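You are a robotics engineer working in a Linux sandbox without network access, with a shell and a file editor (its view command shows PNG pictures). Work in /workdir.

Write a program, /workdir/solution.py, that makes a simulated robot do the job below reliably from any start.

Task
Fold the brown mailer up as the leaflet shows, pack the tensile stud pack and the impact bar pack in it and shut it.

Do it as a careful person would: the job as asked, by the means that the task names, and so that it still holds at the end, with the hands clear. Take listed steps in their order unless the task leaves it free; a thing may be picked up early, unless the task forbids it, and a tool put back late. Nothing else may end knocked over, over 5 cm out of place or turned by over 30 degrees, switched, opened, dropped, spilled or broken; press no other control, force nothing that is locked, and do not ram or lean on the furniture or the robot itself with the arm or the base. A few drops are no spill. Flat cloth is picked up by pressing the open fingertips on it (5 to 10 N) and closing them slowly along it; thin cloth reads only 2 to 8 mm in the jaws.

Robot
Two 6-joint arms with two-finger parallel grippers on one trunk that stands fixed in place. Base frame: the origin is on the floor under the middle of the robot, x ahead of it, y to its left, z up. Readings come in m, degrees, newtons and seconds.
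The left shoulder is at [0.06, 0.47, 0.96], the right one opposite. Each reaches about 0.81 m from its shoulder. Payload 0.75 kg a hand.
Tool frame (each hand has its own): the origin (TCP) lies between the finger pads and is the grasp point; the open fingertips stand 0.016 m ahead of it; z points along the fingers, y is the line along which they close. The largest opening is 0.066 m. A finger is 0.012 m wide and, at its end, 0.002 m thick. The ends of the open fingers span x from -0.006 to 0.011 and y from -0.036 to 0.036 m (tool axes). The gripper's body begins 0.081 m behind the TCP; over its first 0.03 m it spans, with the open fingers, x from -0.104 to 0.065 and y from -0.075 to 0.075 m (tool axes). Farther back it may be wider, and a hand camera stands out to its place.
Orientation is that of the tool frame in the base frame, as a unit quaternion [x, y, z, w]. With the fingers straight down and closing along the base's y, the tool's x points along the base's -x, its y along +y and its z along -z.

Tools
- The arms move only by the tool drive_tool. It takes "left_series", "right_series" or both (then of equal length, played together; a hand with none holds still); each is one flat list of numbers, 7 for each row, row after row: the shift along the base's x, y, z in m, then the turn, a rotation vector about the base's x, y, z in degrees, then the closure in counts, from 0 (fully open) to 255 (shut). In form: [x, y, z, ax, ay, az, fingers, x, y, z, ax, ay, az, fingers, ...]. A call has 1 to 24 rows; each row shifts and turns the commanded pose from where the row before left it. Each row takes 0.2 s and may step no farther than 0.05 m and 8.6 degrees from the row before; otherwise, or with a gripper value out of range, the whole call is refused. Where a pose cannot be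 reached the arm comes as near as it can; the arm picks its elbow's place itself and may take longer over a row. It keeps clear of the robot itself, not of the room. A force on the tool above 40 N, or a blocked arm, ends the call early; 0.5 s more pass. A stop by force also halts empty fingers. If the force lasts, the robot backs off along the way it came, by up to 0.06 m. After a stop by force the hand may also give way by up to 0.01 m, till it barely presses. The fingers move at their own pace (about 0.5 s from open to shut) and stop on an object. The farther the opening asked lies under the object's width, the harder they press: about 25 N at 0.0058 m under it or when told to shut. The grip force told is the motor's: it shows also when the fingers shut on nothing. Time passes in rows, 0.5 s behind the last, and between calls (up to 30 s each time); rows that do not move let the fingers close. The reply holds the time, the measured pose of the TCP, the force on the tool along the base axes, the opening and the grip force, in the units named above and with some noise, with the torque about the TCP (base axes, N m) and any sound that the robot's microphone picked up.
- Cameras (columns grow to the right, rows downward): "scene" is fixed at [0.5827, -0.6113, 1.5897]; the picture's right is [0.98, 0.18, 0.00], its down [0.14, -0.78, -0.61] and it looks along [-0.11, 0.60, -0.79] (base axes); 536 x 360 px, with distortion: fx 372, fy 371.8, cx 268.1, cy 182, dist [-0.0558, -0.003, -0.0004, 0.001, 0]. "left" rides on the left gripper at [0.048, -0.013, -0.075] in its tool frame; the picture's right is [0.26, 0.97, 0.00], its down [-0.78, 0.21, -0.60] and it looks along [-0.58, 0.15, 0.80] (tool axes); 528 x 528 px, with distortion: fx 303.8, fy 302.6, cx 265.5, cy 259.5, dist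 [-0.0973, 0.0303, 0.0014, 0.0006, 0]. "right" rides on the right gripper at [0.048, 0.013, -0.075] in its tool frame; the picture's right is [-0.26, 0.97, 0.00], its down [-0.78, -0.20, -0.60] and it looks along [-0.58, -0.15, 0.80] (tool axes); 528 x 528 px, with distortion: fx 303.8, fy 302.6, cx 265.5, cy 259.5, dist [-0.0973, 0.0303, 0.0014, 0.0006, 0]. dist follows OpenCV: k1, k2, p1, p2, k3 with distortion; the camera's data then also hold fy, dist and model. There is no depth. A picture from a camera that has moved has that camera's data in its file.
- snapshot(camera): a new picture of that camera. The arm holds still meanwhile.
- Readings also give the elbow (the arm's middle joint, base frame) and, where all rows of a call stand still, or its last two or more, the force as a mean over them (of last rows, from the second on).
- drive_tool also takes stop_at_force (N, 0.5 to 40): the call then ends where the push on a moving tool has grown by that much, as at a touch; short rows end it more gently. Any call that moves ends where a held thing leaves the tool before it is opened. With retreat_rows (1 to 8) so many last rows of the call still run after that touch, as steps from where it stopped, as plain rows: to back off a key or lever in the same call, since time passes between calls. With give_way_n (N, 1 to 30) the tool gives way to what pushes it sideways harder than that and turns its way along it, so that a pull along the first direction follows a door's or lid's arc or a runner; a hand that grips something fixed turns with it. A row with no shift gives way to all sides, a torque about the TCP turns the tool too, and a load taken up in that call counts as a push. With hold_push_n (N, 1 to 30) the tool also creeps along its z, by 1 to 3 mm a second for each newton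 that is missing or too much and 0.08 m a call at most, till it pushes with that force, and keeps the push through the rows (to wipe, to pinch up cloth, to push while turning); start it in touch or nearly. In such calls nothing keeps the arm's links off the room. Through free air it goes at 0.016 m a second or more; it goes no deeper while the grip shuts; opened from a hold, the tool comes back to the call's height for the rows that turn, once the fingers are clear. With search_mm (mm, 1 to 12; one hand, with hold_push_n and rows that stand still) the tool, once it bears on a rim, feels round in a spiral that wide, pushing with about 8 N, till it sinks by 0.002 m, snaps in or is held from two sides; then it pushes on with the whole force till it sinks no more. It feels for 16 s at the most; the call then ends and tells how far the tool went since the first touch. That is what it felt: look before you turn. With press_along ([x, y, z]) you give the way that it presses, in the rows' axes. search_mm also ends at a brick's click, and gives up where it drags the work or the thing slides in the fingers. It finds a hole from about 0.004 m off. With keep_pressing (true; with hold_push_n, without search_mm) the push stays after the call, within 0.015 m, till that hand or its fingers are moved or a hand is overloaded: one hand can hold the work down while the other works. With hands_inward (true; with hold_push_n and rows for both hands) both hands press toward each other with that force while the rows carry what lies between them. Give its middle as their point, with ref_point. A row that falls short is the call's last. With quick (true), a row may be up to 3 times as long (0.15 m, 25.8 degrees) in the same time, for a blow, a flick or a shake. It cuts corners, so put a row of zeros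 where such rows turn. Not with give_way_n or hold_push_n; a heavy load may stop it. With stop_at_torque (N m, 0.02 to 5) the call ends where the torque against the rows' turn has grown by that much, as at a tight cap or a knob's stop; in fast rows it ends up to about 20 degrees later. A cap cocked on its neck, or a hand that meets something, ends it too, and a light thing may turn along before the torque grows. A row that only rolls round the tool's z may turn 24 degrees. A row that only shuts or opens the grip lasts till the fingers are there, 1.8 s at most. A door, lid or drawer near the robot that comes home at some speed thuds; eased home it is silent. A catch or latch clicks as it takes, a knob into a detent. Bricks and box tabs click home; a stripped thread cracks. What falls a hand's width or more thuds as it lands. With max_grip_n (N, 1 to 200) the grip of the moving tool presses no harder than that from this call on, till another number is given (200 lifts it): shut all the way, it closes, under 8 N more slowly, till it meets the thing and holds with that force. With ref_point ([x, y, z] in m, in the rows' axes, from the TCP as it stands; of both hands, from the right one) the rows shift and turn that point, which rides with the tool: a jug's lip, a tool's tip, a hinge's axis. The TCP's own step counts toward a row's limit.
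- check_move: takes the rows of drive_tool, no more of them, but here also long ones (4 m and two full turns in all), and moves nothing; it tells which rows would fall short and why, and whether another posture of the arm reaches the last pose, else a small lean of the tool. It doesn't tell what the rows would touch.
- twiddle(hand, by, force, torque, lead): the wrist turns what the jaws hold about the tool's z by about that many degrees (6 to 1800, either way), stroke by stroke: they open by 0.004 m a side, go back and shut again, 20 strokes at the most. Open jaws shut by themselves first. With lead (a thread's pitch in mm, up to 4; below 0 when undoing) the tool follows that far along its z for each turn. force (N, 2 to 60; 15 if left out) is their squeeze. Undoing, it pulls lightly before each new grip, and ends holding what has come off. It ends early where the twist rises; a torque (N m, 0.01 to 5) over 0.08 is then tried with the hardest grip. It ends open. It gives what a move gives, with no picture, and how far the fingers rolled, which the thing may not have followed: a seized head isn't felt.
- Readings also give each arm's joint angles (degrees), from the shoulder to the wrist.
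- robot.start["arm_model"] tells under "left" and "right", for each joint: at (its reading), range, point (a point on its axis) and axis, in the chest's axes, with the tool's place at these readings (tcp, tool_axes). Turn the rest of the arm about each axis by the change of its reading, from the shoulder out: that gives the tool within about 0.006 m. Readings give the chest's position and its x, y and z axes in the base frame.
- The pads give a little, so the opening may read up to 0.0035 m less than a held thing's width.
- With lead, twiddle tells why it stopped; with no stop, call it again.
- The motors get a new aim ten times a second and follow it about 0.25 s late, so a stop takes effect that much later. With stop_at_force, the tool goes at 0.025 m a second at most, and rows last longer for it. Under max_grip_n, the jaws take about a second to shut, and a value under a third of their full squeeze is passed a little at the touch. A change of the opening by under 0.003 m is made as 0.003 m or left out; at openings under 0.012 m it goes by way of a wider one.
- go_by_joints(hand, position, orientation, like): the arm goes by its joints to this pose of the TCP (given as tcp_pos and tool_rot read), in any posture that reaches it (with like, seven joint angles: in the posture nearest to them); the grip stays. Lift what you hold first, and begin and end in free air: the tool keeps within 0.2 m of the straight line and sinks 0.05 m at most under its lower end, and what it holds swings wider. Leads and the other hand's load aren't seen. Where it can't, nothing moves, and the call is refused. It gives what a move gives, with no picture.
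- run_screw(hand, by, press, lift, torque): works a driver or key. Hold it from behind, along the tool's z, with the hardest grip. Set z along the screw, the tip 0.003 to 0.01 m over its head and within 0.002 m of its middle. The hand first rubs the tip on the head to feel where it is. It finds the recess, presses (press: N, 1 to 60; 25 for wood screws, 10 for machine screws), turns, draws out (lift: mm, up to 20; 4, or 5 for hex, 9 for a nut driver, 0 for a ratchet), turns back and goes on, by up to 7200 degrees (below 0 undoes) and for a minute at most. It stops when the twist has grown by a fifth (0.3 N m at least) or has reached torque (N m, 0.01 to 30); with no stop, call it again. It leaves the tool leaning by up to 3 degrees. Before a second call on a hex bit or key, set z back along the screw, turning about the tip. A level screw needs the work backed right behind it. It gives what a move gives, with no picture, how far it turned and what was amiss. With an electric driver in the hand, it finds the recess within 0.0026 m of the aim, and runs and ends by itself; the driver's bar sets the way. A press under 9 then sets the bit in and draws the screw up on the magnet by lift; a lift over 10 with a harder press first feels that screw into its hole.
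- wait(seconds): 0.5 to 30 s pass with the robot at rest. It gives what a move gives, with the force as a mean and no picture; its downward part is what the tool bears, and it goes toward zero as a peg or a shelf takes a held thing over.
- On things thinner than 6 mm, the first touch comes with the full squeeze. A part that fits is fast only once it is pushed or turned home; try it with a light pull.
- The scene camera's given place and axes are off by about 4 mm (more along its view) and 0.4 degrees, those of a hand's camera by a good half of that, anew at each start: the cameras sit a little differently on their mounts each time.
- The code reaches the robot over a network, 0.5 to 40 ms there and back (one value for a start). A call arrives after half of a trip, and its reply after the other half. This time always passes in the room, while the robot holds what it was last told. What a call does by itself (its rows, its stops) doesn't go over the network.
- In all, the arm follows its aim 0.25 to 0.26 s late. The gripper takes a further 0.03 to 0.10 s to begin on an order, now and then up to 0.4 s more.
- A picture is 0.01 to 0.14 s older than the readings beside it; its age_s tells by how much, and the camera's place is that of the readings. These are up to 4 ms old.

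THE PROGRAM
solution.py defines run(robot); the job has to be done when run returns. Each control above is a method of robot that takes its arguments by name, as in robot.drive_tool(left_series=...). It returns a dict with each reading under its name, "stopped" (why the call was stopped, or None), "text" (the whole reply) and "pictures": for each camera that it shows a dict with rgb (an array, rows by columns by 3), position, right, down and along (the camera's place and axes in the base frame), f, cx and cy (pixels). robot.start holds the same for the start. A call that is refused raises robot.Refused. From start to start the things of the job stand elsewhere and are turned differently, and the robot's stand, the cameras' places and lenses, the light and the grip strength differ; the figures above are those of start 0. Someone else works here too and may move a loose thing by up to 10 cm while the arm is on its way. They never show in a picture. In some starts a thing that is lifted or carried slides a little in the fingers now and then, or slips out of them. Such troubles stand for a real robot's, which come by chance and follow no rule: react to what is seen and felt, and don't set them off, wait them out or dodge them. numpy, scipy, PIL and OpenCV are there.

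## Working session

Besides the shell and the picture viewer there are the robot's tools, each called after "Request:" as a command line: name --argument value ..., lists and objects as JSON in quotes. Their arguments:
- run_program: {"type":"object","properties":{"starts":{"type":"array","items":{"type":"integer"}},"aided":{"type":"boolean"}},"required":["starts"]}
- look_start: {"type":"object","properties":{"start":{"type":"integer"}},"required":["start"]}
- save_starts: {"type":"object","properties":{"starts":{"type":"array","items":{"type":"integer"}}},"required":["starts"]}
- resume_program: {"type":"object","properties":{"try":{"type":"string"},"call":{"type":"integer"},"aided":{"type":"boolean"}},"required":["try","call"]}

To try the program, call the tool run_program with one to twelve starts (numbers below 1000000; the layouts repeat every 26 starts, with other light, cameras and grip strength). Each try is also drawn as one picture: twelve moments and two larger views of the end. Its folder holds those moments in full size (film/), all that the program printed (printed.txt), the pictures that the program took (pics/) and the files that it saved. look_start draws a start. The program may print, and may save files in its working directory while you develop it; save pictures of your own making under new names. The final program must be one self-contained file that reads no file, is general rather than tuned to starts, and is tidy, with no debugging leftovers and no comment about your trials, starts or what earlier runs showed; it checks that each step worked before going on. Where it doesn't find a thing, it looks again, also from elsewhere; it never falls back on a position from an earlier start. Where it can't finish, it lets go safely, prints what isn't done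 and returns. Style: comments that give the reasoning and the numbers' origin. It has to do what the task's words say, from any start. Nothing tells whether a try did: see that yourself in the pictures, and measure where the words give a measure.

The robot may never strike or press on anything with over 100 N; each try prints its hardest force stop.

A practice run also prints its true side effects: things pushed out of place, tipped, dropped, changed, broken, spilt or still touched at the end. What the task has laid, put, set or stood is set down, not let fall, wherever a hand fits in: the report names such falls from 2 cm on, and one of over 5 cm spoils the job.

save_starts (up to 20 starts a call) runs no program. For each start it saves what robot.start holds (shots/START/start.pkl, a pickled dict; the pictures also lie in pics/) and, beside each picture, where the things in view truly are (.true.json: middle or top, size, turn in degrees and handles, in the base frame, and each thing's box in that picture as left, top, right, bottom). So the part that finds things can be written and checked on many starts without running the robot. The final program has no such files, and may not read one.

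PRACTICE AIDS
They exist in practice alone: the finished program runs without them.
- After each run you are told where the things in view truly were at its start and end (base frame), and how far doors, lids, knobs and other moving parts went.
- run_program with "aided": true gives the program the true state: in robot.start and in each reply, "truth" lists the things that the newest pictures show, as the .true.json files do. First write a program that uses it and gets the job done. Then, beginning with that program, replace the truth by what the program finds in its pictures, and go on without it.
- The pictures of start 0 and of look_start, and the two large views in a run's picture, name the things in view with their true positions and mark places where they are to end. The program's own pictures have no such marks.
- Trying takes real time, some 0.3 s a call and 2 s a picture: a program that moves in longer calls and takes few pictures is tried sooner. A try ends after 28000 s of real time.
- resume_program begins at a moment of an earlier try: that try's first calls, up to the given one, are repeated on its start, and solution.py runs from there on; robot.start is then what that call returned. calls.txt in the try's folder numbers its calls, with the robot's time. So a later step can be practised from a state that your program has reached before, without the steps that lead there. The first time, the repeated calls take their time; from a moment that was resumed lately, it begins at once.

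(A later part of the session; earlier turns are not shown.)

Request:
run_program --starts '[53,54,55,56,58,60,61,62,63,67,69,72]' --aided true

```text
start 53: the program ran to its end; ended at 1412 s after 790 calls; force stops 1, the hardest at 40 N; side effects: none; picture: runs/100_start53/film.png
truly, at the start (base frame, m): brown mailer middle [0.301, 0.149, 0.741], turned -55.0 degrees; tensile stud pack middle [0.538, -0.149, 0.756], turned 150.0 degrees; brown mailer inside top [0.304, 0.151, 0.743], turned -55.0 degrees; impact bar pack middle [0.586, -0.066, 0.756], turned 150.0 degrees; brown mailer back wall middle [0.375, 0.202, 0.741], turned to -0.0 degrees (shut 90.0, open 0.0); brown mailer lid middle [0.448, 0.253, 0.741], turned to -0.0 degrees (shut 90.0, open 0.0); brown mailer left back ear middle [0.303, 0.301, 0.741], turned to 0.0 degrees (shut 90.0, open 0.0); brown mailer right back ear middle [0.444, 0.101, 0.741], turned to 0.0 degrees (shut 90.0, open 0.0); brown mailer left lid wing middle [0.386, 0.343, 0.741], turned to 0.0 degrees (shut 90.0, open 0.0); brown mailer left outer wall middle [0.227, 0.254, 0.741], turned to 0.0 degrees (shut 90.0, open 0.0); brown mailer right lid wing middle [0.512, 0.165, 0.741], turned to 0.0 degrees (shut 90.0, open 0.0); brown mailer right outer wall middle [0.375, 0.045, 0.741], turned to 0.0 degrees (shut 90.0, open 0.0); brown mailer left wall top middle [0.208, 0.28, 0.741], turned to 0.0 degrees (shut 90.0, open 0.0); brown mailer front wall middle [0.227, 0.097, 0.741], turned to 0.0 degrees (shut 90.0, open 0.0); brown mailer tuck flap middle [0.518, 0.303, 0.741], turned to -0.0 degrees (shut 90.0, open 0.0); brown mailer right wall top middle [0.394, 0.018, 0.741], turned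 to 0.0 degrees (shut 90.0, open 0.0)
truly, at the end (base frame, m): brown mailer middle [0.251, 0.141, 0.741], turned -84.0 degrees; tensile stud pack middle [0.278, 0.109, 0.751], turned 97.0 degrees; brown mailer inside top [0.255, 0.141, 0.743], turned -84.0 degrees; impact bar pack middle [0.23, 0.072, 0.751], turned 6.0 degrees; brown mailer left lid wing middle [0.286, 0.246, 0.862], turned to 52.1 degrees (shut 90.0, open 0.0); brown mailer right lid wing middle [0.31, 0.045, 0.862], turned to 49.0 degrees (shut 90.0, open 0.0); brown mailer tuck flap middle [0.317, 0.148, 0.946], turned to -0.1 degrees (shut 90.0, open 0.0); brown mailer right wall top middle [0.262, 0.046, 0.801], turned to 84.9 degrees (shut 90.0, open 0.0); brown mailer lid middle [0.314, 0.148, 0.86], turned to -0.4 degrees (shut 90.0, open 0.0); brown mailer right outer wall middle [0.262, 0.043, 0.771], turned to 89.6 degrees (shut 90.0, open 0.0); brown mailer left wall top middle [0.24, 0.235, 0.801], turned to 80.1 degrees (shut 90.0, open 0.0); brown mailer right inner wall middle [0.261, 0.05, 0.772], turned to 94.8 degrees (shut 90.0, open 0.0); brown mailer left outer wall middle [0.24, 0.238, 0.771], turned to 89.6 degrees (shut 90.0, open 0.0); brown mailer left inner wall middle [0.241, 0.231, 0.773], turned to 99.1 degrees (shut 90.0, open 0.0); brown mailer left front ear middle [0.206, 0.231, 0.77], turned to 89.5 degrees (shut 90.0, open 0.0); brown mailer back wall middle [0.313, 0.148, 0.771], turned to 89.0 degrees (shut 90.0, open 0.0)
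truly, parts that move: brown mailer back wall turns from 90 (shut) to 0 (open) degrees: -0 at the start, -0 to 143.7 on the way, 89 at the end; brown mailer lid turns from 90 (shut) to 0 (open) degrees: -0 at the start, -38.9 to 43.3 on the way, -0.4 at the end; brown mailer left back ear turns from 90 (shut) to 0 (open) degrees: 0 at the start, -19.9 to 154.1 on the way, 89.5 at the end; brown mailer right back ear turns from 90 (shut) to 0 (open) degrees: 0 at the start, -19.9 to 149 on the way, 89.5 at the end; brown mailer left lid wing turns from 90 (shut) to 0 (open) degrees: 0 at the start, -1.1 to 98.3 on the way, 52.1 at the end; brown mailer left outer wall turns from 90 (shut) to 0 (open) degrees: 0 at the start, 0 to 90.5 on the way, 89.6 at the end; brown mailer right lid wing turns from 90 (shut) to 0 (open) degrees: 0 at the start, -5.2 to 92.7 on the way, 49 at the end; brown mailer right outer wall turns from 90 (shut) to 0 (open) degrees: 0 at the start, 0 to 90.4 on the way, 89.6 at the end

start 54: the program ran to its end; ended at 1137 s after 622 calls; force stops 3, the hardest at 42 N; side effects: none; picture: runs/100_start54/film.png
truly, at the start (base frame, m): brown mailer middle [0.339, 0.1, 0.741], turned -67.0 degrees; tensile stud pack middle [0.54, -0.181, 0.756], turned 138.0 degrees; brown mailer inside top [0.342, 0.101, 0.743], turned -67.0 degrees; impact bar pack middle [0.604, -0.11, 0.756], turned 138.0 degrees; brown mailer back wall middle [0.423, 0.135, 0.741], turned to -0.0 degrees (shut 90.0, open 0.0); brown mailer front wall middle [0.255, 0.064, 0.741], turned to 0.0 degrees (shut 90.0, open 0.0); brown mailer left outer wall middle [0.289, 0.218, 0.741], turned to 0.0 degrees (shut 90.0, open 0.0); brown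 mailer right inner wall middle [0.413, -0.079, 0.741], turned to 0.0 degrees (shut 90.0, open 0.0); brown mailer left back ear middle [0.374, 0.247, 0.741], turned to 0.0 degrees (shut 90.0, open 0.0); brown mailer left front ear middle [0.209, 0.178, 0.741], turned to -0.0 degrees (shut 90.0, open 0.0); brown mailer left wall top middle [0.276, 0.248, 0.741], turned to 0.0 degrees (shut 90.0, open 0.0); brown mailer right wall top middle [0.401, -0.049, 0.741], turned to 0.0 degrees (shut 90.0, open 0.0); brown mailer right outer wall middle [0.388, -0.019, 0.741], turned to 0.0 degrees (shut 90.0, open 0.0); brown mailer right front ear middle [0.303, -0.048, 0.741], turned to -0.0 degrees (shut 90.0, open 0.0); brown mailer left inner wall middle [0.264, 0.278, 0.741], turned to 0.0 degrees (shut 90.0, open 0.0); brown mailer right back ear middle [0.469, 0.021, 0.741], turned to 0.0 degrees (shut 90.0, open 0.0)
truly, at the end (base frame, m): brown mailer middle [0.368, 0.072, 0.741], turned -84.0 degrees; tensile stud pack middle [0.536, -0.187, 0.756], turned 141.0 degrees; impact bar pack middle [0.578, -0.151, 0.756], turned 164.0 degrees; brown mailer left lid wing middle [0.441, 0.189, 0.857], turned to 1.2 degrees (shut 90.0, open 0.0); brown mailer left inner wall middle [0.357, 0.183, 0.812], turned to 33.0 degrees (shut 90.0, open 0.0); brown mailer right lid wing middle [0.463, -0.028, 0.857], turned to -1.2 degrees (shut 90.0, open 0.0); brown mailer left wall top middle [0.354, 0.206, 0.79], turned to 57.7 degrees (shut 90.0, open 0.0); brown mailer right wall top middle [0.377, -0.023, 0.801], turned to 83.6 degrees (shut 90.0, open 0.0); brown mailer right outer wall middle [0.377, -0.026, 0.771], turned to 89.6 degrees (shut 90.0, open 0.0); brown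 mailer right front ear middle [0.343, -0.026, 0.77], turned to 89.5 degrees (shut 90.0, open 0.0); brown mailer right inner wall middle [0.377, -0.019, 0.772], turned to 95.7 degrees (shut 90.0, open 0.0); brown mailer left outer wall middle [0.356, 0.189, 0.764], turned to 50.3 degrees (shut 90.0, open 0.0); brown mailer right back ear middle [0.411, -0.019, 0.77], turned to 89.5 degrees (shut 90.0, open 0.0); brown mailer left back ear middle [0.393, 0.17, 0.77], turned to 90.6 degrees (shut 90.0, open 0.0); brown mailer left front ear middle [0.324, 0.163, 0.77], turned to 90.4 degrees (shut 90.0, open 0.0); brown mailer tuck flap middle [0.483, 0.084, 0.936], turned to 0.7 degrees (shut 90.0, open 0.0)
truly, parts that move: brown mailer back wall turns from 90 (shut) to 0 (open) degrees: -0 at the start, -0 to 147 on the way, 89.3 at the end; brown mailer front wall turns from 90 (shut) to 0 (open) degrees: 0 at the start, 0 to 146.1 on the way, 89.9 at the end; brown mailer left outer wall turns from 90 (shut) to 0 (open) degrees: 0 at the start, 0 to 90.4 on the way, 50.3 at the end; brown mailer right inner wall turns from 90 (shut) to 0 (open) degrees: 0 at the start, 0 to 109 on the way, 95.7 at the end; brown mailer left back ear turns from 90 (shut) to 0 (open) degrees: 0 at the start, -27.9 to 152.6 on the way, 90.6 at the end; brown mailer left front ear turns from 90 (shut) to 0 (open) degrees: -0 at the start, -26.6 to 155.6 on the way, 90.4 at the end; brown mailer left wall top turns from 90 (shut) to 0 (open) degrees: 0 at the start, -0.1 to 98.2 on the way, 57.7 at the end; brown mailer right wall top turns from 90 (shut) to 0 (open) degrees: 0 at the start, 0 to 98 on the way, 83.6 at the end

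start 55: the program ran to its end; ended at 1250 s after 670 calls; force stops 1, the hardest at 40 N; side effects: none; picture: runs/100_start55/film.png
truly, at the start (base frame, m): brown mailer middle [0.346, 0.182, 0.741], turned -46.0 degrees; tensile stud pack middle [0.524, -0.091, 0.756], turned 135.0 degrees; brown mailer inside top [0.349, 0.185, 0.743], turned -46.0 degrees; impact bar pack middle [0.591, -0.023, 0.756], turned 135.0 degrees; brown mailer back wall middle [0.412, 0.245, 0.741], turned to -0.0 degrees (shut 90.0, open 0.0); brown mailer left outer wall middle [0.257, 0.275, 0.741], turned to 0.0 degrees (shut 90.0, open 0.0); brown mailer left back ear middle [0.326, 0.333, 0.741], turned to 0.0 degrees (shut 90.0, open 0.0); brown mailer front wall middle [0.28, 0.12, 0.741], turned to 0.0 degrees (shut 90.0, open 0.0); brown mailer left wall top middle [0.235, 0.299, 0.741], turned to 0.0 degrees (shut 90.0, open 0.0); brown mailer lid middle [0.476, 0.307, 0.741], turned to -0.0 degrees (shut 90.0, open 0.0); brown mailer right back ear middle [0.495, 0.155, 0.741], turned to 0.0 degrees (shut 90.0, open 0.0); brown mailer right outer wall middle [0.434, 0.089, 0.741], turned to 0.0 degrees (shut 90.0, open 0.0); brown mailer left front ear middle [0.196, 0.209, 0.741], turned to -0.0 degrees (shut 90.0, open 0.0); brown mailer left lid wing middle [0.402, 0.386, 0.741], turned to 0.0 degrees (shut 90.0, open 0.0); brown mailer left inner wall middle [0.213, 0.322, 0.741], turned to 0.0 degrees (shut 90.0, open 0.0); brown mailer right wall top middle [0.456, 0.066, 0.741], turned to 0.0 degrees (shut 90.0, open 0.0)
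truly, at the end (base frame, m): brown mailer middle [0.355, 0.125, 0.741], turned -88.0 degrees; tensile stud pack middle [0.583, -0.201, 0.748], turned -160.0 degrees; brown mailer inside top [0.359, 0.125, 0.743], turned -88.0 degrees; impact bar pack middle [0.541, -0.124, 0.756], turned -80.0 degrees; brown mailer left lid wing middle [0.446, 0.236, 0.856], turned to 1.2 degrees (shut 90.0, open 0.0); brown mailer tuck flap middle [0.486, 0.128, 0.932], turned to 0.7 degrees (shut 90.0, open 0.0); brown mailer right lid wing middle [0.452, 0.019, 0.856], turned to 1.1 degrees (shut 90.0, open 0.0); brown mailer lid middle [0.449, 0.127, 0.854], turned to -18.9 degrees (shut 90.0, open 0.0); brown mailer right wall top middle [0.358, -0.009, 0.791], turned to 56.0 degrees (shut 90.0, open 0.0); brown mailer right inner wall middle [0.358, 0.02, 0.802], turned to 56.9 degrees (shut 90.0, open 0.0); brown mailer left back ear middle [0.39, 0.221, 0.773], turned to 90.2 degrees (shut 90.0, open 0.0); brown mailer left front ear middle [0.315, 0.218, 0.772], turned to 91.8 degrees (shut 90.0, open 0.0); brown mailer right outer wall middle [0.358, 0.008, 0.765], turned to 51.6 degrees (shut 90.0, open 0.0); brown mailer right back ear middle [0.395, 0.031, 0.773], turned to 89.7 degrees (shut 90.0, open 0.0); brown mailer left outer wall middle [0.351, 0.253, 0.742], turned to 0.5 degrees (shut 90.0, open 0.0); brown mailer back wall middle [0.42, 0.127, 0.771], turned to 83.4 degrees (shut 90.0, open 0.0)
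truly, parts that move: brown mailer back wall turns from 90 (shut) to 0 (open) degrees: -0 at the start, -0 to 145.9 on the way, 83.4 at the end; brown mailer left outer wall turns from 90 (shut) to 0 (open) degrees: 0 at the start, 0 to 0.7 on the way, 0.5 at the end; brown mailer left back ear turns from 90 (shut) to 0 (open) degrees: 0 at the start, -27.1 to 152.6 on the way, 90.2 at the end; brown mailer front wall turns from 90 (shut) to 0 (open) degrees: 0 at the start, 0 to 143.5 on the way, 84.7 at the end; brown mailer left wall top turns from 90 (shut) to 0 (open) degrees: 0 at the start, 0 to 0.1 on the way, 0.1 at the end; brown mailer lid turns from 90 (shut) to 0 (open) degrees: -0 at the start, -38.3 to 13.1 on the way, -18.9 at the end; brown mailer right back ear turns from 90 (shut) to 0 (open) degrees: 0 at the start, -12.7 to 149.9 on the way, 89.7 at the end; brown mailer right outer wall turns from 90 (shut) to 0 (open) degrees: 0 at the start, 0 to 90.4 on the way, 51.6 at the end

start 56: the program ran to its end; ended at 1754 s after 898 calls; force stops 0; side effects: none; picture: runs/100_start56/film.png
truly, at the start (base frame, m): brown mailer middle [0.371, 0.027, 0.741], turned -53.0 degrees; tensile stud pack middle [0.647, -0.148, 0.756], turned -17.0 degrees; brown mailer inside top [0.375, 0.029, 0.743], turned -53.0 degrees; impact bar pack middle [0.62, -0.24, 0.756], turned -17.0 degrees; brown mailer left front ear middle [0.226, 0.07, 0.741], turned to -0.0 degrees (shut 90.0, open 0.0); brown mailer left outer wall middle [0.294, 0.129, 0.741], turned to 0.0 degrees (shut 90.0, open 0.0); brown mailer right front ear middle [0.374, -0.125, 0.741], turned to -0.0 degrees (shut 90.0, open 0.0); brown mailer left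 wall top middle [0.274, 0.155, 0.741], turned to 0.0 degrees (shut 90.0, open 0.0); brown mailer front wall middle [0.299, -0.028, 0.741], turned to 0.0 degrees (shut 90.0, open 0.0); brown mailer left inner wall middle [0.255, 0.181, 0.741], turned to 0.0 degrees (shut 90.0, open 0.0); brown mailer left back ear middle [0.369, 0.179, 0.741], turned to 0.0 degrees (shut 90.0, open 0.0); brown mailer right outer wall middle [0.449, -0.075, 0.741], turned to 0.0 degrees (shut 90.0, open 0.0); brown mailer back wall middle [0.444, 0.082, 0.741], turned to -0.0 degrees (shut 90.0, open 0.0); brown mailer right wall top middle [0.469, -0.101, 0.741], turned to 0.0 degrees (shut 90.0, open 0.0); brown mailer right inner wall middle [0.488, -0.127, 0.741], turned to 0.0 degrees (shut 90.0, open 0.0); brown mailer left lid wing middle [0.451, 0.223, 0.741], turned to 0.0 degrees (shut 90.0, open 0.0)
truly, at the end (base frame, m): brown mailer middle [0.385, 0.034, 0.741], turned -83.0 degrees; brown mailer right wall top middle [0.396, -0.061, 0.801], turned to 82.0 degrees (shut 90.0, open 0.0); brown mailer right outer wall middle [0.397, -0.064, 0.771], turned to 89.6 degrees (shut 90.0, open 0.0); brown mailer right inner wall middle [0.396, -0.057, 0.772], turned to 97.3 degrees (shut 90.0, open 0.0); brown mailer left wall top middle [0.373, 0.128, 0.801], turned to 80.2 degrees (shut 90.0, open 0.0); brown mailer left outer wall middle [0.373, 0.132, 0.771], turned to 89.6 degrees (shut 90.0, open 0.0); brown mailer left lid wing middle [0.374, 0.121, 0.776], turned to 88.9 degrees (shut 90.0, open 0.0); brown mailer left inner wall middle [0.374, 0.125, 0.773], turned to 99.1 degrees (shut 90.0, open 0.0); brown mailer lid middle [0.385, 0.034, 0.798], turned to 90.9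 degrees (shut 90.0, open 0.0); brown mailer front wall middle [0.323, 0.026, 0.771], turned to 89.1 degrees (shut 90.0, open 0.0); brown mailer back wall middle [0.445, 0.041, 0.771], turned to 91.3 degrees (shut 90.0, open 0.0); mailer leaflet middle [0.674, 0.343, 0.873], turned -58.0 degrees; dispatch board middle [0.634, -0.194, 0.744], turned -17.0 degrees
truly, parts that move: brown mailer left front ear turns from 90 (shut) to 0 (open) degrees: -0 at the start, -27.9 to 156.4 on the way, 89.5 at the end; brown mailer left outer wall turns from 90 (shut) to 0 (open) degrees: 0 at the start, 0 to 90.5 on the way, 89.6 at the end; brown mailer right front ear turns from 90 (shut) to 0 (open) degrees: -0 at the start, -27.9 to 151.7 on the way, 89.5 at the end; brown mailer left wall top turns from 90 (shut) to 0 (open) degrees: 0 at the start, -0.7 to 98.7 on the way, 80.2 at the end; brown mailer front wall turns from 90 (shut) to 0 (open) degrees: 0 at the start, 0 to 147.1 on the way, 89.1 at the end; brown mailer left inner wall turns from 90 (shut) to 0 (open) degrees: 0 at the start, 0 to 108 on the way, 99.1 at the end; brown mailer left back ear turns from 90 (shut) to 0 (open) degrees: 0 at the start, -27.9 to 156.5 on the way, 89.6 at the end; brown mailer right outer wall turns from 90 (shut) to 0 (open) degrees: 0 at the start, 0 to 90.4 on the way, 89.6 at the end

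start 58: the program ran to its end; ended at 1514 s after 845 calls; force stops 3, the hardest at 40 N; side effects: none; picture: runs/100_start58/film.png
truly, at the start (base frame, m): brown mailer middle [0.348, 0.091, 0.741], turned -61.0 degrees; tensile stud pack middle [0.665, -0.106, 0.756], turned -123.0 degrees; brown mailer inside top [0.351, 0.093, 0.743], turned -61.0 degrees; impact bar pack middle [0.584, -0.054, 0.756], turned -123.0 degrees; brown mailer left back ear middle [0.367, 0.241, 0.741], turned to 0.0 degrees (shut 90.0, open 0.0); brown mailer left outer wall middle [0.286, 0.203, 0.741], turned to 0.0 degrees (shut 90.0, open 0.0); brown mailer back wall middle [0.427, 0.135, 0.741], turned to -0.0 degrees (shut 90.0, open 0.0); brown mailer left wall top middle [0.27, 0.231, 0.741], turned to 0.0 degrees (shut 90.0, open 0.0); brown mailer left lid wing middle [0.454, 0.274, 0.741], turned to 0.0 degrees (shut 90.0, open 0.0); brown mailer left inner wall middle [0.254, 0.26, 0.741], turned to 0.0 degrees (shut 90.0, open 0.0); brown mailer lid middle [0.506, 0.178, 0.741], turned to -0.0 degrees (shut 90.0, open 0.0); brown mailer left front ear middle [0.21, 0.154, 0.741], turned to -0.0 degrees (shut 90.0, open 0.0); brown mailer front wall middle [0.268, 0.047, 0.741], turned to 0.0 degrees (shut 90.0, open 0.0); brown mailer right back ear middle [0.486, 0.027, 0.741], turned to 0.0 degrees (shut 90.0, open 0.0); brown mailer tuck flap middle [0.581, 0.22, 0.741], turned to -0.0 degrees (shut 90.0, open 0.0); brown mailer right outer wall middle [0.41, -0.021, 0.741], turned to 0.0 degrees (shut 90.0, open 0.0)
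truly, at the end (base frame, m): brown mailer middle [0.376, 0.036, 0.741], turned -86.0 degrees; tensile stud pack middle [0.611, -0.243, 0.748], turned -121.0 degrees; brown mailer inside top [0.38, 0.036, 0.743], turned -86.0 degrees; impact bar pack middle [0.518, -0.22, 0.748], turned 140.0 degrees; brown mailer right wall top middle [0.386, -0.103, 0.787], turned to 53.5 degrees (shut 90.0, open 0.0); brown mailer left lid wing middle [0.467, 0.152, 0.853], turned to 0.1 degrees (shut 90.0, open 0.0); brown mailer right inner wall middle [0.384, -0.075, 0.799], turned to 63.5 degrees (shut 90.0, open 0.0); brown mailer right lid wing middle [0.483, -0.065, 0.853], turned to -1.1 degrees (shut 90.0, open 0.0); brown mailer left wall top middle [0.366, 0.171, 0.791], turned to 50.3 degrees (shut 90.0, open 0.0); brown mailer left inner wall middle [0.368, 0.142, 0.803], turned to 61.1 degrees (shut 90.0, open 0.0); brown mailer right outer wall middle [0.384, -0.083, 0.763], turned to 45.4 degrees (shut 90.0, open 0.0); brown mailer right front ear middle [0.346, -0.061, 0.772], turned to 89.6 degrees (shut 90.0, open 0.0); brown mailer right back ear middle [0.421, -0.058, 0.773], turned to 84.5 degrees (shut 90.0, open 0.0); brown mailer left outer wall middle [0.367, 0.153, 0.765], turned to 50.9 degrees (shut 90.0, open 0.0); brown mailer left front ear middle [0.332, 0.127, 0.772], turned to 92.5 degrees (shut 90.0, open 0.0); brown mailer left back ear middle [0.407, 0.133, 0.773], turned to 91.8 degrees (shut 90.0, open 0.0)
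truly, parts that move: brown mailer left back ear turns from 90 (shut) to 0 (open) degrees: 0 at the start, -28 to 153.3 on the way, 91.8 at the end; brown mailer left outer wall turns from 90 (shut) to 0 (open) degrees: 0 at the start, 0 to 90.3 on the way, 50.9 at the end; brown mailer back wall turns from 90 (shut) to 0 (open) degrees: -0 at the start, -0 to 147.1 on the way, 82.6 at the end; brown mailer left wall top turns from 90 (shut) to 0 (open) degrees: 0 at the start, 0 to 90.4 on the way, 50.3 at the end; brown mailer left lid wing turns from 90 (shut) to 0 (open) degrees: 0 at the start, 0 to 7.7 on the way, 0.1 at the end; brown mailer left inner wall turns from 90 (shut) to 0 (open) degrees: 0 at the start, -0.1 to 110.5 on the way, 61.1 at the end; brown mailer lid turns from 90 (shut) to 0 (open) degrees: -0 at the start, -43 to 13.4 on the way, -22.2 at the end; brown mailer left front ear turns from 90 (shut) to 0 (open) degrees: -0 at the start, -22.9 to 154.9 on the way, 92.5 at the end

start 60: the program ran to its end; ended at 606 s after 345 calls; force stops 0; side effects: none; picture: runs/100_start60/film.png
truly, at the start (base frame, m): brown mailer middle [0.317, 0.075, 0.741], turned -27.0 degrees; tensile stud pack middle [0.583, -0.206, 0.756], turned 89.0 degrees; brown mailer inside top [0.319, 0.079, 0.743], turned -27.0 degrees; impact bar pack middle [0.679, -0.208, 0.756], turned 89.0 degrees; brown mailer back wall middle [0.359, 0.156, 0.741], turned to -0.0 degrees (shut 90.0, open 0.0); brown mailer right outer wall middle [0.431, 0.017, 0.741], turned to 0.0 degrees (shut 90.0, open 0.0); brown mailer front wall middle [0.275, -0.005, 0.741], turned to 0.0 degrees (shut 90.0, open 0.0); brown mailer right back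 ear middle [0.467, 0.099, 0.741], turned to 0.0 degrees (shut 90.0, open 0.0); brown mailer left outer wall middle [0.203, 0.134, 0.741], turned to 0.0 degrees (shut 90.0, open 0.0); brown mailer right wall top middle [0.46, 0.001, 0.741], turned to 0.0 degrees (shut 90.0, open 0.0); brown mailer left back ear middle [0.25, 0.211, 0.741], turned to 0.0 degrees (shut 90.0, open 0.0); brown mailer lid middle [0.4, 0.236, 0.741], turned to -0.0 degrees (shut 90.0, open 0.0); brown mailer right front ear middle [0.384, -0.061, 0.741], turned to -0.0 degrees (shut 90.0, open 0.0); brown mailer left wall top middle [0.174, 0.149, 0.741], turned to 0.0 degrees (shut 90.0, open 0.0); brown mailer left front ear middle [0.167, 0.052, 0.741], turned to -0.0 degrees (shut 90.0, open 0.0); brown mailer right lid wing middle [0.497, 0.187, 0.741], turned to 0.0 degrees (shut 90.0, open 0.0)
truly, at the end (base frame, m): brown mailer middle [0.313, -0.007, 0.741], turned -48.0 degrees; tensile stud pack middle [0.575, -0.205, 0.756], turned 91.0 degrees; brown mailer inside top [0.316, -0.005, 0.743], turned -48.0 degrees; impact bar pack middle [0.635, -0.194, 0.756], turned 49.0 degrees; brown mailer tuck flap middle [0.356, 0.031, 0.902], turned to -44.7 degrees (shut 90.0, open 0.0); brown mailer left lid wing middle [0.301, 0.127, 0.827], turned to -1.2 degrees (shut 90.0, open 0.0); brown mailer lid middle [0.374, 0.047, 0.826], turned to 87.0 degrees (shut 90.0, open 0.0); brown mailer left back ear middle [0.295, 0.141, 0.757], turned to -0.0 degrees (shut 90.0, open 0.0); brown mailer back wall middle [0.378, 0.05, 0.758], turned to 33.1 degrees (shut 90.0, open 0.0); brown mailer right lid wing middle [0.446, -0.035, 0.827], turned to -1.2 degrees (shut 90.0, open 0.0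); brown mailer left outer wall middle [0.228, 0.088, 0.742], turned to 0.0 degrees (shut 90.0, open 0.0); brown mailer right front ear middle [0.329, -0.158, 0.746], turned to -0.0 degrees (shut 90.0, open 0.0); brown mailer left wall top middle [0.206, 0.112, 0.742], turned to 0.1 degrees (shut 90.0, open 0.0); brown mailer left inner wall middle [0.184, 0.136, 0.742], turned to -0.0 degrees (shut 90.0, open 0.0); brown mailer right inner wall middle [0.442, -0.151, 0.742], turned to -0.0 degrees (shut 90.0, open 0.0); brown mailer right back ear middle [0.458, -0.041, 0.757], turned to -0.0 degrees (shut 90.0, open 0.0)
truly, parts that move: brown mailer back wall turns from 90 (shut) to 0 (open) degrees: -0 at the start, -0 to 60.5 on the way, 33.1 at the end; brown mailer right outer wall turns from 90 (shut) to 0 (open) degrees: 0 at the start, 0 to 1.2 on the way, 0 at the end; brown mailer front wall turns from 90 (shut) to 0 (open) degrees: 0 at the start, 0 to 30.3 on the way, 9.6 at the end; brown mailer right back ear turns from 90 (shut) to 0 (open) degrees: 0 at the start, 0 to 0 on the way, -0 at the end; brown mailer left outer wall turns from 90 (shut) to 0 (open) degrees: 0 at the start, 0 to 1.3 on the way, 0 at the end; brown mailer right wall top turns from 90 (shut) to 0 (open) degrees: 0 at the start, 0 to 0 on the way, 0 at the end; brown mailer left back ear turns from 90 (shut) to 0 (open) degrees: 0 at the start, 0 to 0 on the way, -0 at the end; brown mailer lid turns from 90 (shut) to 0 (open) degrees: -0 at the start, -1.6 to 139.6 on the way, 87 at the end

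start 61: the program ran to its end; ended at 1367 s after 695 calls; force stops 0; side effects: none; picture: runs/100_start61/film.png
truly, at the start (base frame, m): brown mailer middle [0.37, 0.032, 0.741], turned -33.0 degrees; tensile stud pack middle [0.682, -0.182, 0.756], turned -24.0 degrees; brown mailer inside top [0.372, 0.035, 0.743], turned -33.0 degrees; impact bar pack middle [0.644, -0.27, 0.756], turned -24.0 degrees; brown mailer left back ear middle [0.316, 0.174, 0.741], turned to 0.0 degrees (shut 90.0, open 0.0); brown mailer left outer wall middle [0.263, 0.101, 0.741], turned to 0.0 degrees (shut 90.0, open 0.0); brown mailer back wall middle [0.42, 0.108, 0.741], turned to -0.0 degrees (shut 90.0, open 0.0); brown mailer left wall top middle [0.235, 0.119, 0.741], turned to 0.0 degrees (shut 90.0, open 0.0); brown mailer left inner wall middle [0.208, 0.137, 0.741], turned to 0.0 degrees (shut 90.0, open 0.0); brown mailer left lid wing middle [0.377, 0.244, 0.741], turned to 0.0 degrees (shut 90.0, open 0.0); brown mailer right front ear middle [0.424, -0.11, 0.741], turned to -0.0 degrees (shut 90.0, open 0.0); brown mailer left front ear middle [0.219, 0.023, 0.741], turned to -0.0 degrees (shut 90.0, open 0.0); brown mailer lid middle [0.468, 0.183, 0.741], turned to 0.0 degrees (shut 90.0, open 0.0); brown mailer front wall middle [0.321, -0.044, 0.741], turned to 0.0 degrees (shut 90.0, open 0.0); brown mailer right back ear middle [0.522, 0.041, 0.741], turned to 0.0 degrees (shut 90.0, open 0.0); brown mailer right outer wall middle [0.478, -0.038, 0.741], turned to 0.0 degrees (shut 90.0, open 0.0)
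truly, at the end (base frame, m): brown mailer left wall top middle [0.371, 0.128, 0.801], turned to 81.0 degrees (shut 90.0, open 0.0); brown mailer right wall top middle [0.39, -0.062, 0.801], turned to 80.7 degrees (shut 90.0, open 0.0); brown mailer right front ear middle [0.355, -0.065, 0.77], turned to 89.5 degrees (shut 90.0, open 0.0); brown mailer left outer wall middle [0.371, 0.131, 0.771], turned to 89.6 degrees (shut 90.0, open 0.0); brown mailer left lid wing middle [0.372, 0.12, 0.776], turned to 89.0 degrees (shut 90.0, open 0.0); brown mailer right lid wing middle [0.389, -0.054, 0.776], turned to 89.0 degrees (shut 90.0, open 0.0); brown mailer left inner wall middle [0.372, 0.124, 0.773], turned to 98.3 degrees (shut 90.0, open 0.0); brown mailer right outer wall middle [0.39, -0.065, 0.771], turned to 89.6 degrees (shut 90.0, open 0.0); brown mailer right inner wall middle [0.389, -0.058, 0.773], turned to 98.5 degrees (shut 90.0, open 0.0); brown mailer front wall middle [0.319, 0.027, 0.771], turned to 89.1 degrees (shut 90.0, open 0.0); brown mailer lid middle [0.381, 0.033, 0.798], turned to 90.9 degrees (shut 90.0, open 0.0); brown mailer tuck flap middle [0.322, 0.027, 0.77], turned to 88.6 degrees (shut 90.0, open 0.0); brown mailer back wall middle [0.441, 0.039, 0.771], turned to 91.3 degrees (shut 90.0, open 0.0); mailer leaflet middle [0.782, 0.368, 0.873], turned -44.0 degrees; dispatch board middle [0.666, -0.224, 0.744], turned -24.0 degrees
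truly, parts that move: brown mailer left back ear turns from 90 (shut) to 0 (open) degrees: 0 at the start, -24.8 to 152.9 on the way, 89.6 at the end; brown mailer left outer wall turns from 90 (shut) to 0 (open) degrees: 0 at the start, 0 to 90.5 on the way, 89.6 at the end; brown mailer back wall turns from 90 (shut) to 0 (open) degrees: -0 at the start, -0 to 145.5 on the way, 91.3 at the end; brown mailer left wall top turns from 90 (shut) to 0 (open) degrees: 0 at the start, -0.6 to 98.3 on the way, 81 at the end; brown mailer left inner wall turns from 90 (shut) to 0 (open) degrees: 0 at the start, 0 to 100.2 on the way, 98.3 at the end; brown mailer left lid wing turns from 90 (shut) to 0 (open) degrees: 0 at the start, -0.2 to 92.4 on the way, 89 at the end; brown mailer right front ear turns from 90 (shut) to 0 (open) degrees: -0 at the start, -25.3 to 147.8 on the way, 89.5 at the end; brown mailer left front ear turns from 90 (shut) to 0 (open) degrees: -0 at the start, -25.3 to 154.6 on the way, 89.5 at the end

start 62: the program ran to its end; ended at 632 s after 339 calls; force stops 0; side effects: none; picture: runs/100_start62/film.png
truly, at the start (base frame, m): brown mailer middle [0.34, 0.02, 0.741], turned -8.0 degrees; tensile stud pack middle [0.594, -0.153, 0.756], turned 65.0 degrees; brown mailer inside top [0.34, 0.024, 0.743], turned -8.0 degrees; impact bar pack middle [0.681, -0.193, 0.756], turned 65.0 degrees; brown mailer back wall middle [0.352, 0.111, 0.741], turned to -0.0 degrees (shut 90.0, open 0.0); brown mailer lid middle [0.364, 0.199, 0.741], turned to -0.0 degrees (shut 90.0, open 0.0); brown mailer left back ear middle [0.23, 0.126, 0.741], turned to 0.0 degrees (shut 90.0, open 0.0); brown mailer right back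 ear middle [0.473, 0.093, 0.741], turned to 0.0 degrees (shut 90.0, open 0.0); brown mailer left outer wall middle [0.213, 0.038, 0.741], turned to 0.0 degrees (shut 90.0, open 0.0); brown mailer left lid wing middle [0.256, 0.215, 0.741], turned to 0.0 degrees (shut 90.0, open 0.0); brown mailer right front ear middle [0.449, -0.085, 0.741], turned to -0.0 degrees (shut 90.0, open 0.0); brown mailer front wall middle [0.327, -0.069, 0.741], turned to 0.0 degrees (shut 90.0, open 0.0); brown mailer right lid wing middle [0.472, 0.186, 0.741], turned to 0.0 degrees (shut 90.0, open 0.0); brown mailer right outer wall middle [0.466, 0.003, 0.741], turned to 0.0 degrees (shut 90.0, open 0.0); brown mailer left wall top middle [0.18, 0.042, 0.741], turned to 0.0 degrees (shut 90.0, open 0.0); brown mailer tuck flap middle [0.375, 0.284, 0.741], turned to -0.0 degrees (shut 90.0, open 0.0)
truly, at the end (base frame, m): brown mailer middle [0.34, 0.021, 0.741], turned -8.0 degrees; tensile stud pack middle [0.594, -0.153, 0.756], turned 65.0 degrees; brown mailer inside top [0.34, 0.025, 0.743], turned -8.0 degrees; impact bar pack middle [0.612, -0.307, 0.748], turned -40.0 degrees; brown mailer tuck flap middle [0.372, 0.259, 0.825], turned to 0.6 degrees (shut 90.0, open 0.0); brown mailer left lid wing middle [0.255, 0.204, 0.777], turned to 1.4 degrees (shut 90.0, open 0.0); brown mailer lid middle [0.363, 0.189, 0.776], turned to 33.9 degrees (shut 90.0, open 0.0); brown mailer right front ear middle [0.449, -0.083, 0.75], turned to -0.0 degrees (shut 90.0, open 0.0); brown mailer front wall middle [0.328, -0.068, 0.75], turned to 17.2 degrees (shut 90.0, open 0.0); brown mailer left back ear middle [0.231, 0.126, 0.742], turned to 0.0 degrees (shut 90.0, open 0.0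); brown mailer back wall middle [0.352, 0.111, 0.742], turned to 0.7 degrees (shut 90.0, open 0.0); brown mailer right lid wing middle [0.471, 0.176, 0.777], turned to 0.3 degrees (shut 90.0, open 0.0); brown mailer right outer wall middle [0.467, 0.004, 0.742], turned to 0.4 degrees (shut 90.0, open 0.0); brown mailer right wall top middle [0.499, -0.001, 0.742], turned to -0.0 degrees (shut 90.0, open 0.0); brown mailer left front ear middle [0.207, -0.05, 0.75], turned to -0.0 degrees (shut 90.0, open 0.0); brown mailer right inner wall middle [0.531, -0.005, 0.742], turned to -0.0 degrees (shut 90.0, open 0.0)
truly, parts that move: brown mailer back wall turns from 90 (shut) to 0 (open) degrees: -0 at the start, -0 to 11.2 on the way, 0.7 at the end; brown mailer lid turns from 90 (shut) to 0 (open) degrees: -0 at the start, -0.1 to 37 on the way, 33.9 at the end; brown mailer left back ear turns from 90 (shut) to 0 (open) degrees: 0 at the start, 0 to 0 on the way, 0 at the end; brown mailer right back ear turns from 90 (shut) to 0 (open) degrees: 0 at the start, 0 to 0 on the way, 0 at the end; brown mailer left outer wall turns from 90 (shut) to 0 (open) degrees: 0 at the start, 0 to 0.4 on the way, 0.4 at the end; brown mailer left lid wing turns from 90 (shut) to 0 (open) degrees: 0 at the start, 0 to 8.8 on the way, 1.4 at the end; brown mailer right front ear turns from 90 (shut) to 0 (open) degrees: -0 at the start, -0 to -0 on the way, -0 at the end; brown mailer front wall turns from 90 (shut) to 0 (open) degrees: 0 at the start, 0 to 43 on the way, 17.2 at the end

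start 63: the program ran to its end; ended at 191 s after 89 calls; force stops 0; side effects: none; picture: runs/100_start63/film.png
truly, at the start (base frame, m): brown mailer middle [0.355, 0.146, 0.741], turned -78.0 degrees; tensile stud pack middle [0.649, -0.082, 0.756], turned -69.0 degrees; brown mailer inside top [0.359, 0.147, 0.743], turned -78.0 degrees; impact bar pack middle [0.559, -0.116, 0.756], turned -69.0 degrees; brown mailer front wall middle [0.267, 0.127, 0.741], turned to 0.0 degrees (shut 90.0, open 0.0); brown mailer left outer wall middle [0.328, 0.271, 0.741], turned to 0.0 degrees (shut 90.0, open 0.0); brown mailer left front ear middle [0.241, 0.246, 0.741], turned to -0.0 degrees (shut 90.0, open 0.0); brown mailer back wall middle [0.444, 0.166, 0.741], turned to -0.0 degrees (shut 90.0, open 0.0); brown mailer left wall top middle [0.321, 0.303, 0.741], turned to 0.0 degrees (shut 90.0, open 0.0); brown mailer right front ear middle [0.294, 0.008, 0.741], turned to -0.0 degrees (shut 90.0, open 0.0); brown mailer right outer wall middle [0.383, 0.021, 0.741], turned to 0.0 degrees (shut 90.0, open 0.0); brown mailer left back ear middle [0.417, 0.285, 0.741], turned to 0.0 degrees (shut 90.0, open 0.0); brown mailer left inner wall middle [0.314, 0.335, 0.741], turned to 0.0 degrees (shut 90.0, open 0.0); brown mailer right wall top middle [0.39, -0.011, 0.741], turned to 0.0 degrees (shut 90.0, open 0.0); brown mailer right back ear middle [0.469, 0.046, 0.741], turned to 0.0 degrees (shut 90.0, open 0.0); brown mailer lid middle [0.532, 0.185, 0.741], turned to -0.0 degrees (shut 90.0, open 0.0)
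truly, at the end (base frame, m): brown mailer middle [0.355, 0.146, 0.741], turned -78.0 degrees; tensile stud pack middle [0.649, -0.082, 0.756], turned -69.0 degrees; brown mailer inside top [0.359, 0.147, 0.743], turned -78.0 degrees; impact bar pack middle [0.559, -0.116, 0.756], turned -69.0 degrees; dispatch board middle [0.604, -0.099, 0.744], turned -69.0 degrees; brown mailer left wall top middle [0.321, 0.303, 0.741], turned to 0.0 degrees (shut 90.0, open 0.0); brown mailer left outer wall middle [0.328, 0.271, 0.741], turned to 0.0 degrees (shut 90.0, open 0.0); brown mailer left inner wall middle [0.314, 0.335, 0.741], turned to 0.0 degrees (shut 90.0, open 0.0); brown mailer left back ear middle [0.417, 0.285, 0.741], turned to 0.0 degrees (shut 90.0, open 0.0); brown mailer left front ear middle [0.241, 0.246, 0.741], turned to -0.0 degrees (shut 90.0, open 0.0); brown mailer back wall middle [0.444, 0.166, 0.741], turned to -0.0 degrees (shut 90.0, open 0.0); brown mailer left lid wing middle [0.509, 0.292, 0.741], turned to 0.0 degrees (shut 90.0, open 0.0); brown mailer front wall middle [0.267, 0.127, 0.741], turned to 0.0 degrees (shut 90.0, open 0.0); brown mailer lid middle [0.532, 0.185, 0.741], turned to -0.0 degrees (shut 90.0, open 0.0); brown mailer right outer wall middle [0.383, 0.021, 0.741], turned to 0.0 degrees (shut 90.0, open 0.0); brown mailer right back ear middle [0.469, 0.046, 0.741], turned to 0.0 degrees (shut 90.0, open 0.0)
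truly, parts that move: brown mailer front wall turns from 90 (shut) to 0 (open) degrees: 0 at the start, 0 to 0 on the way, 0 at the end; brown mailer left outer wall turns from 90 (shut) to 0 (open) degrees: 0 at the start, 0 to 0 on the way, 0 at the end; brown mailer left front ear turns from 90 (shut) to 0 (open) degrees: -0 at the start, -0 to -0 on the way, -0 at the end; brown mailer back wall turns from 90 (shut) to 0 (open) degrees: -0 at the start, -0 to -0 on the way, -0 at the end; brown mailer left wall top turns from 90 (shut) to 0 (open) degrees: 0 at the start, 0 to 0 on the way, 0 at the end; brown mailer right front ear turns from 90 (shut) to 0 (open) degrees: -0 at the start, -0 to -0 on the way, -0 at the end; brown mailer right outer wall turns from 90 (shut) to 0 (open) degrees: 0 at the start, 0 to 0 on the way, 0 at the end; brown mailer left back ear turns from 90 (shut) to 0 (open) degrees: 0 at the start, 0 to 0 on the way, 0 at the end

start 67: the program ran to its end; ended at 1224 s after 679 calls; force stops 1, the hardest at 40 N; side effects: none; picture: runs/100_start67/film.png
truly, at the start (base frame, m): brown mailer middle [0.338, 0.052, 0.741], turned -27.0 degrees; tensile stud pack middle [0.546, -0.194, 0.756], turned 70.0 degrees; brown mailer inside top [0.339, 0.055, 0.743], turned -27.0 degrees; impact bar pack middle [0.636, -0.227, 0.756], turned 70.0 degrees; brown mailer back wall middle [0.379, 0.133, 0.741], turned to -0.0 degrees (shut 90.0, open 0.0); brown mailer left back ear middle [0.269, 0.187, 0.741], turned to 0.0 degrees (shut 90.0, open 0.0); brown mailer left outer wall middle [0.223, 0.109, 0.741], turned to 0.0 degrees (shut 90.0, open 0.0); brown mailer lid middle [0.419, 0.213, 0.741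], turned to -0.0 degrees (shut 90.0, open 0.0); brown mailer front wall middle [0.297, -0.029, 0.741], turned to 0.0 degrees (shut 90.0, open 0.0); brown mailer right back ear middle [0.487, 0.077, 0.741], turned to 0.0 degrees (shut 90.0, open 0.0); brown mailer left wall top middle [0.194, 0.124, 0.741], turned to 0.0 degrees (shut 90.0, open 0.0); brown mailer right outer wall middle [0.452, -0.006, 0.741], turned to 0.0 degrees (shut 90.0, open 0.0); brown mailer left lid wing middle [0.322, 0.263, 0.741], turned to 0.0 degrees (shut 90.0, open 0.0); brown mailer left front ear middle [0.188, 0.026, 0.741], turned to -0.0 degrees (shut 90.0, open 0.0); brown mailer left inner wall middle [0.165, 0.138, 0.741], turned to 0.0 degrees (shut 90.0, open 0.0); brown mailer right wall top middle [0.481, -0.02, 0.741], turned to 0.0 degrees (shut 90.0, open 0.0)
truly, at the end (base frame, m): brown mailer middle [0.386, 0.099, 0.741], turned -85.0 degrees; tensile stud pack middle [0.546, -0.194, 0.756], turned 70.0 degrees; brown mailer inside top [0.39, 0.099, 0.743], turned -85.0 degrees; impact bar pack middle [0.636, -0.227, 0.756], turned 70.0 degrees; brown mailer left lid wing middle [0.469, 0.216, 0.856], turned to -1.5 degrees (shut 90.0, open 0.0); brown mailer right wall top middle [0.399, -0.04, 0.787], turned to 55.7 degrees (shut 90.0, open 0.0); brown mailer right inner wall middle [0.396, -0.013, 0.802], turned to 53.7 degrees (shut 90.0, open 0.0); brown mailer left inner wall middle [0.368, 0.291, 0.743], turned to 1.0 degrees (shut 90.0, open 0.0); brown mailer left front ear middle [0.341, 0.19, 0.772], turned to 91.0 degrees (shut 90.0, open 0.0); brown mailer left back ear middle [0.414, 0.196, 0.773], turned to 91.9 degrees (shut 90.0, open 0.0);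 brown mailer left wall top middle [0.371, 0.259, 0.742], turned to 1.1 degrees (shut 90.0, open 0.0); brown mailer left outer wall middle [0.374, 0.226, 0.742], turned to 0.4 degrees (shut 90.0, open 0.0); brown mailer right front ear middle [0.358, -0.001, 0.772], turned to 84.6 degrees (shut 90.0, open 0.0); brown mailer right lid wing middle [0.488, -0.001, 0.856], turned to 0.9 degrees (shut 90.0, open 0.0); brown mailer right outer wall middle [0.397, -0.02, 0.762], turned to 44.7 degrees (shut 90.0, open 0.0); brown mailer tuck flap middle [0.512, 0.111, 0.933], turned to -0.0 degrees (shut 90.0, open 0.0)
truly, parts that move: brown mailer back wall turns from 90 (shut) to 0 (open) degrees: -0 at the start, -0 to 145.6 on the way, 83.5 at the end; brown mailer left back ear turns from 90 (shut) to 0 (open) degrees: 0 at the start, -26.2 to 153.5 on the way, 91.9 at the end; brown mailer left outer wall turns from 90 (shut) to 0 (open) degrees: 0 at the start, 0 to 7.9 on the way, 0.4 at the end; brown mailer lid turns from 90 (shut) to 0 (open) degrees: -0 at the start, -38 to 40.3 on the way, -17.3 at the end; brown mailer front wall turns from 90 (shut) to 0 (open) degrees: 0 at the start, 0 to 143.9 on the way, 85.1 at the end; brown mailer right back ear turns from 90 (shut) to 0 (open) degrees: 0 at the start, -26.2 to 149.3 on the way, 88.9 at the end; brown mailer left wall top turns from 90 (shut) to 0 (open) degrees: 0 at the start, 0 to 1.4 on the way, 1.1 at the end; brown mailer right outer wall turns from 90 (shut) to 0 (open) degrees: 0 at the start, 0 to 90.4 on the way, 44.7 at the end

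start 69: the program ran to its end; ended at 174 s after 85 calls; force stops 0; side effects: none; picture: runs/100_start69/film.png
truly, at the start (base frame, m): brown mailer middle [0.334, 0.153, 0.741], turned -71.0 degrees; tensile stud pack middle [0.645, -0.115, 0.756], turned -128.0 degrees; brown mailer inside top [0.338, 0.154, 0.743], turned -71.0 degrees; impact bar pack middle [0.569, -0.056, 0.756], turned -128.0 degrees; brown mailer left back ear middle [0.379, 0.298, 0.741], turned to 0.0 degrees (shut 90.0, open 0.0); brown mailer back wall middle [0.42, 0.182, 0.741], turned to -0.0 degrees (shut 90.0, open 0.0); brown mailer left lid wing middle [0.47, 0.315, 0.741], turned to 0.0 degrees (shut 90.0, open 0.0); brown mailer left outer wall middle [0.292, 0.274, 0.741], turned to 0.0 degrees (shut 90.0, open 0.0); brown mailer lid middle [0.505, 0.211, 0.741], turned to -0.0 degrees (shut 90.0, open 0.0); brown mailer left wall top middle [0.282, 0.305, 0.741], turned to 0.0 degrees (shut 90.0, open 0.0); brown mailer left inner wall middle [0.271, 0.335, 0.741], turned to 0.0 degrees (shut 90.0, open 0.0); brown mailer left front ear middle [0.209, 0.239, 0.741], turned to -0.0 degrees (shut 90.0, open 0.0); brown mailer tuck flap middle [0.586, 0.239, 0.741], turned to -0.0 degrees (shut 90.0, open 0.0); brown mailer front wall middle [0.248, 0.123, 0.741], turned to 0.0 degrees (shut 90.0, open 0.0); brown mailer right back ear middle [0.459, 0.066, 0.741], turned to 0.0 degrees (shut 90.0, open 0.0); brown mailer right lid wing middle [0.541, 0.109, 0.741], turned to 0.0 degrees (shut 90.0, open 0.0)
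truly, at the end (base frame, m): brown mailer middle [0.334, 0.153, 0.741], turned -71.0 degrees; tensile stud pack middle [0.645, -0.115, 0.756], turned -128.0 degrees; brown mailer inside top [0.338, 0.154, 0.743], turned -71.0 degrees; impact bar pack middle [0.569, -0.056, 0.756], turned -128.0 degrees; brown mailer left back ear middle [0.379, 0.298, 0.741], turned to 0.0 degrees (shut 90.0, open 0.0); brown mailer left outer wall middle [0.292, 0.274, 0.741], turned to 0.0 degrees (shut 90.0, open 0.0); brown mailer left wall top middle [0.282, 0.305, 0.741], turned to 0.0 degrees (shut 90.0, open 0.0); brown mailer left inner wall middle [0.271, 0.335, 0.741], turned to 0.0 degrees (shut 90.0, open 0.0); brown mailer left lid wing middle [0.47, 0.315, 0.741], turned to 0.0 degrees (shut 90.0, open 0.0); brown mailer left front ear middle [0.209, 0.239, 0.741], turned to -0.0 degrees (shut 90.0, open 0.0); brown mailer back wall middle [0.42, 0.182, 0.741], turned to -0.0 degrees (shut 90.0, open 0.0); brown mailer lid middle [0.505, 0.211, 0.741], turned to -0.0 degrees (shut 90.0, open 0.0); brown mailer front wall middle [0.248, 0.123, 0.741], turned to 0.0 degrees (shut 90.0, open 0.0); brown mailer tuck flap middle [0.586, 0.239, 0.741], turned to -0.0 degrees (shut 90.0, open 0.0); brown mailer right back ear middle [0.459, 0.066, 0.741], turned to 0.0 degrees (shut 90.0, open 0.0); brown mailer right outer wall middle [0.376, 0.032, 0.741], turned to 0.0 degrees (shut 90.0, open 0.0)
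truly, parts that move: brown mailer left back ear turns from 90 (shut) to 0 (open) degrees: 0 at the start, 0 to 0 on the way, 0 at the end; brown mailer back wall turns from 90 (shut) to 0 (open) degrees: -0 at the start, -0 to -0 on the way, -0 at the end; brown mailer left lid wing turns from 90 (shut) to 0 (open) degrees: 0 at the start, 0 to 0 on the way, 0 at the end; brown mailer left outer wall turns from 90 (shut) to 0 (open) degrees: 0 at the start, 0 to 0 on the way, 0 at the end; brown mailer lid turns from 90 (shut) to 0 (open) degrees: -0 at the start, -0 to -0 on the way, -0 at the end; brown mailer left wall top turns from 90 (shut) to 0 (open) degrees: 0 at the start, 0 to 0 on the way, 0 at the end; brown mailer left inner wall turns from 90 (shut) to 0 (open) degrees: 0 at the start, 0 to 0 on the way, 0 at the end; brown mailer left front ear turns from 90 (shut) to 0 (open) degrees: -0 at the start, -0 to -0 on the way, -0 at the end

start 72: the program ran to its end; ended at 738 s after 430 calls; force stops 3, the hardest at 50 N; side effects: none; picture: runs/100_start72/film.png
truly, at the start (base frame, m): brown mailer middle [0.328, 0.115, 0.741], turned -16.0 degrees; tensile stud pack middle [0.526, -0.177, 0.756], turned 137.0 degrees; brown mailer inside top [0.329, 0.119, 0.743], turned -16.0 degrees; impact bar pack middle [0.591, -0.106, 0.756], turned 137.0 degrees; brown mailer back wall middle [0.352, 0.203, 0.741], turned to -0.0 degrees (shut 90.0, open 0.0); brown mailer lid middle [0.376, 0.289, 0.741], turned to -0.0 degrees (shut 90.0, open 0.0); brown mailer right back ear middle [0.47, 0.169, 0.741], turned to 0.0 degrees (shut 90.0, open 0.0); brown mailer right lid wing middle [0.482, 0.261, 0.741], turned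 to 0.0 degrees (shut 90.0, open 0.0); brown mailer tuck flap middle [0.399, 0.371, 0.741], turned to -0.0 degrees (shut 90.0, open 0.0); brown mailer right outer wall middle [0.451, 0.081, 0.741], turned to 0.0 degrees (shut 90.0, open 0.0); brown mailer right front ear middle [0.422, -0.004, 0.741], turned to -0.0 degrees (shut 90.0, open 0.0); brown mailer front wall middle [0.304, 0.027, 0.741], turned to 0.0 degrees (shut 90.0, open 0.0); brown mailer left lid wing middle [0.272, 0.319, 0.741], turned to 0.0 degrees (shut 90.0, open 0.0); brown mailer left back ear middle [0.234, 0.234, 0.741], turned to 0.0 degrees (shut 90.0, open 0.0); brown mailer right wall top middle [0.483, 0.072, 0.741], turned to 0.0 degrees (shut 90.0, open 0.0); brown mailer right inner wall middle [0.514, 0.063, 0.741], turned to 0.0 degrees (shut 90.0, open 0.0)
truly, at the end (base frame, m): brown mailer middle [0.32, 0.05, 0.741], turned -10.0 degrees; tensile stud pack middle [0.577, -0.146, 0.756], turned 141.0 degrees; brown mailer inside top [0.321, 0.054, 0.743], turned -10.0 degrees; impact bar pack middle [0.604, -0.099, 0.756], turned 138.0 degrees; brown mailer tuck flap middle [0.331, 0.111, 0.902], turned to -49.7 degrees (shut 90.0, open 0.0); brown mailer lid middle [0.335, 0.131, 0.826], turned to 86.3 degrees (shut 90.0, open 0.0); brown mailer left lid wing middle [0.228, 0.15, 0.827], turned to -1.1 degrees (shut 90.0, open 0.0); brown mailer right front ear middle [0.424, -0.059, 0.748], turned to -0.0 degrees (shut 90.0, open 0.0); brown mailer right lid wing middle [0.442, 0.111, 0.827], turned to -1.1 degrees (shut 90.0, open 0.0); brown mailer front wall middle [0.304, -0.039, 0.749], turned to 14.0 degrees (shut 90.0, open 0.0); brown mailer back wall middle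 [0.335, 0.135, 0.758], turned to 32.7 degrees (shut 90.0, open 0.0); brown mailer right outer wall middle [0.446, 0.027, 0.742], turned to 0.0 degrees (shut 90.0, open 0.0); brown mailer right wall top middle [0.478, 0.021, 0.742], turned to 0.2 degrees (shut 90.0, open 0.0); dispatch board middle [0.56, -0.141, 0.744], turned 137.0 degrees; brown mailer right inner wall middle [0.51, 0.015, 0.742], turned to 0.1 degrees (shut 90.0, open 0.0); brown mailer left back ear middle [0.215, 0.156, 0.757], turned to -0.0 degrees (shut 90.0, open 0.0)
truly, parts that move: brown mailer back wall turns from 90 (shut) to 0 (open) degrees: -0 at the start, -0 to 66.6 on the way, 32.7 at the end; brown mailer lid turns from 90 (shut) to 0 (open) degrees: -0 at the start, -1.5 to 139.2 on the way, 86.3 at the end; brown mailer right back ear turns from 90 (shut) to 0 (open) degrees: 0 at the start, 0 to 0 on the way, -0 at the end; brown mailer right lid wing turns from 90 (shut) to 0 (open) degrees: 0 at the start, -8.1 to 0 on the way, -1.1 at the end; brown mailer tuck flap turns from 90 (shut) to 0 (open) degrees: -0 at the start, -95.3 to 0.8 on the way, -49.7 at the end; brown mailer right outer wall turns from 90 (shut) to 0 (open) degrees: 0 at the start, 0 to 0.5 on the way, 0 at the end; brown mailer right front ear turns from 90 (shut) to 0 (open) degrees: -0 at the start, -0 to -0 on the way, -0 at the end; brown mailer front wall turns from 90 (shut) to 0 (open) degrees: 0 at the start, 0 to 37.9 on the way, 14 at the end
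```

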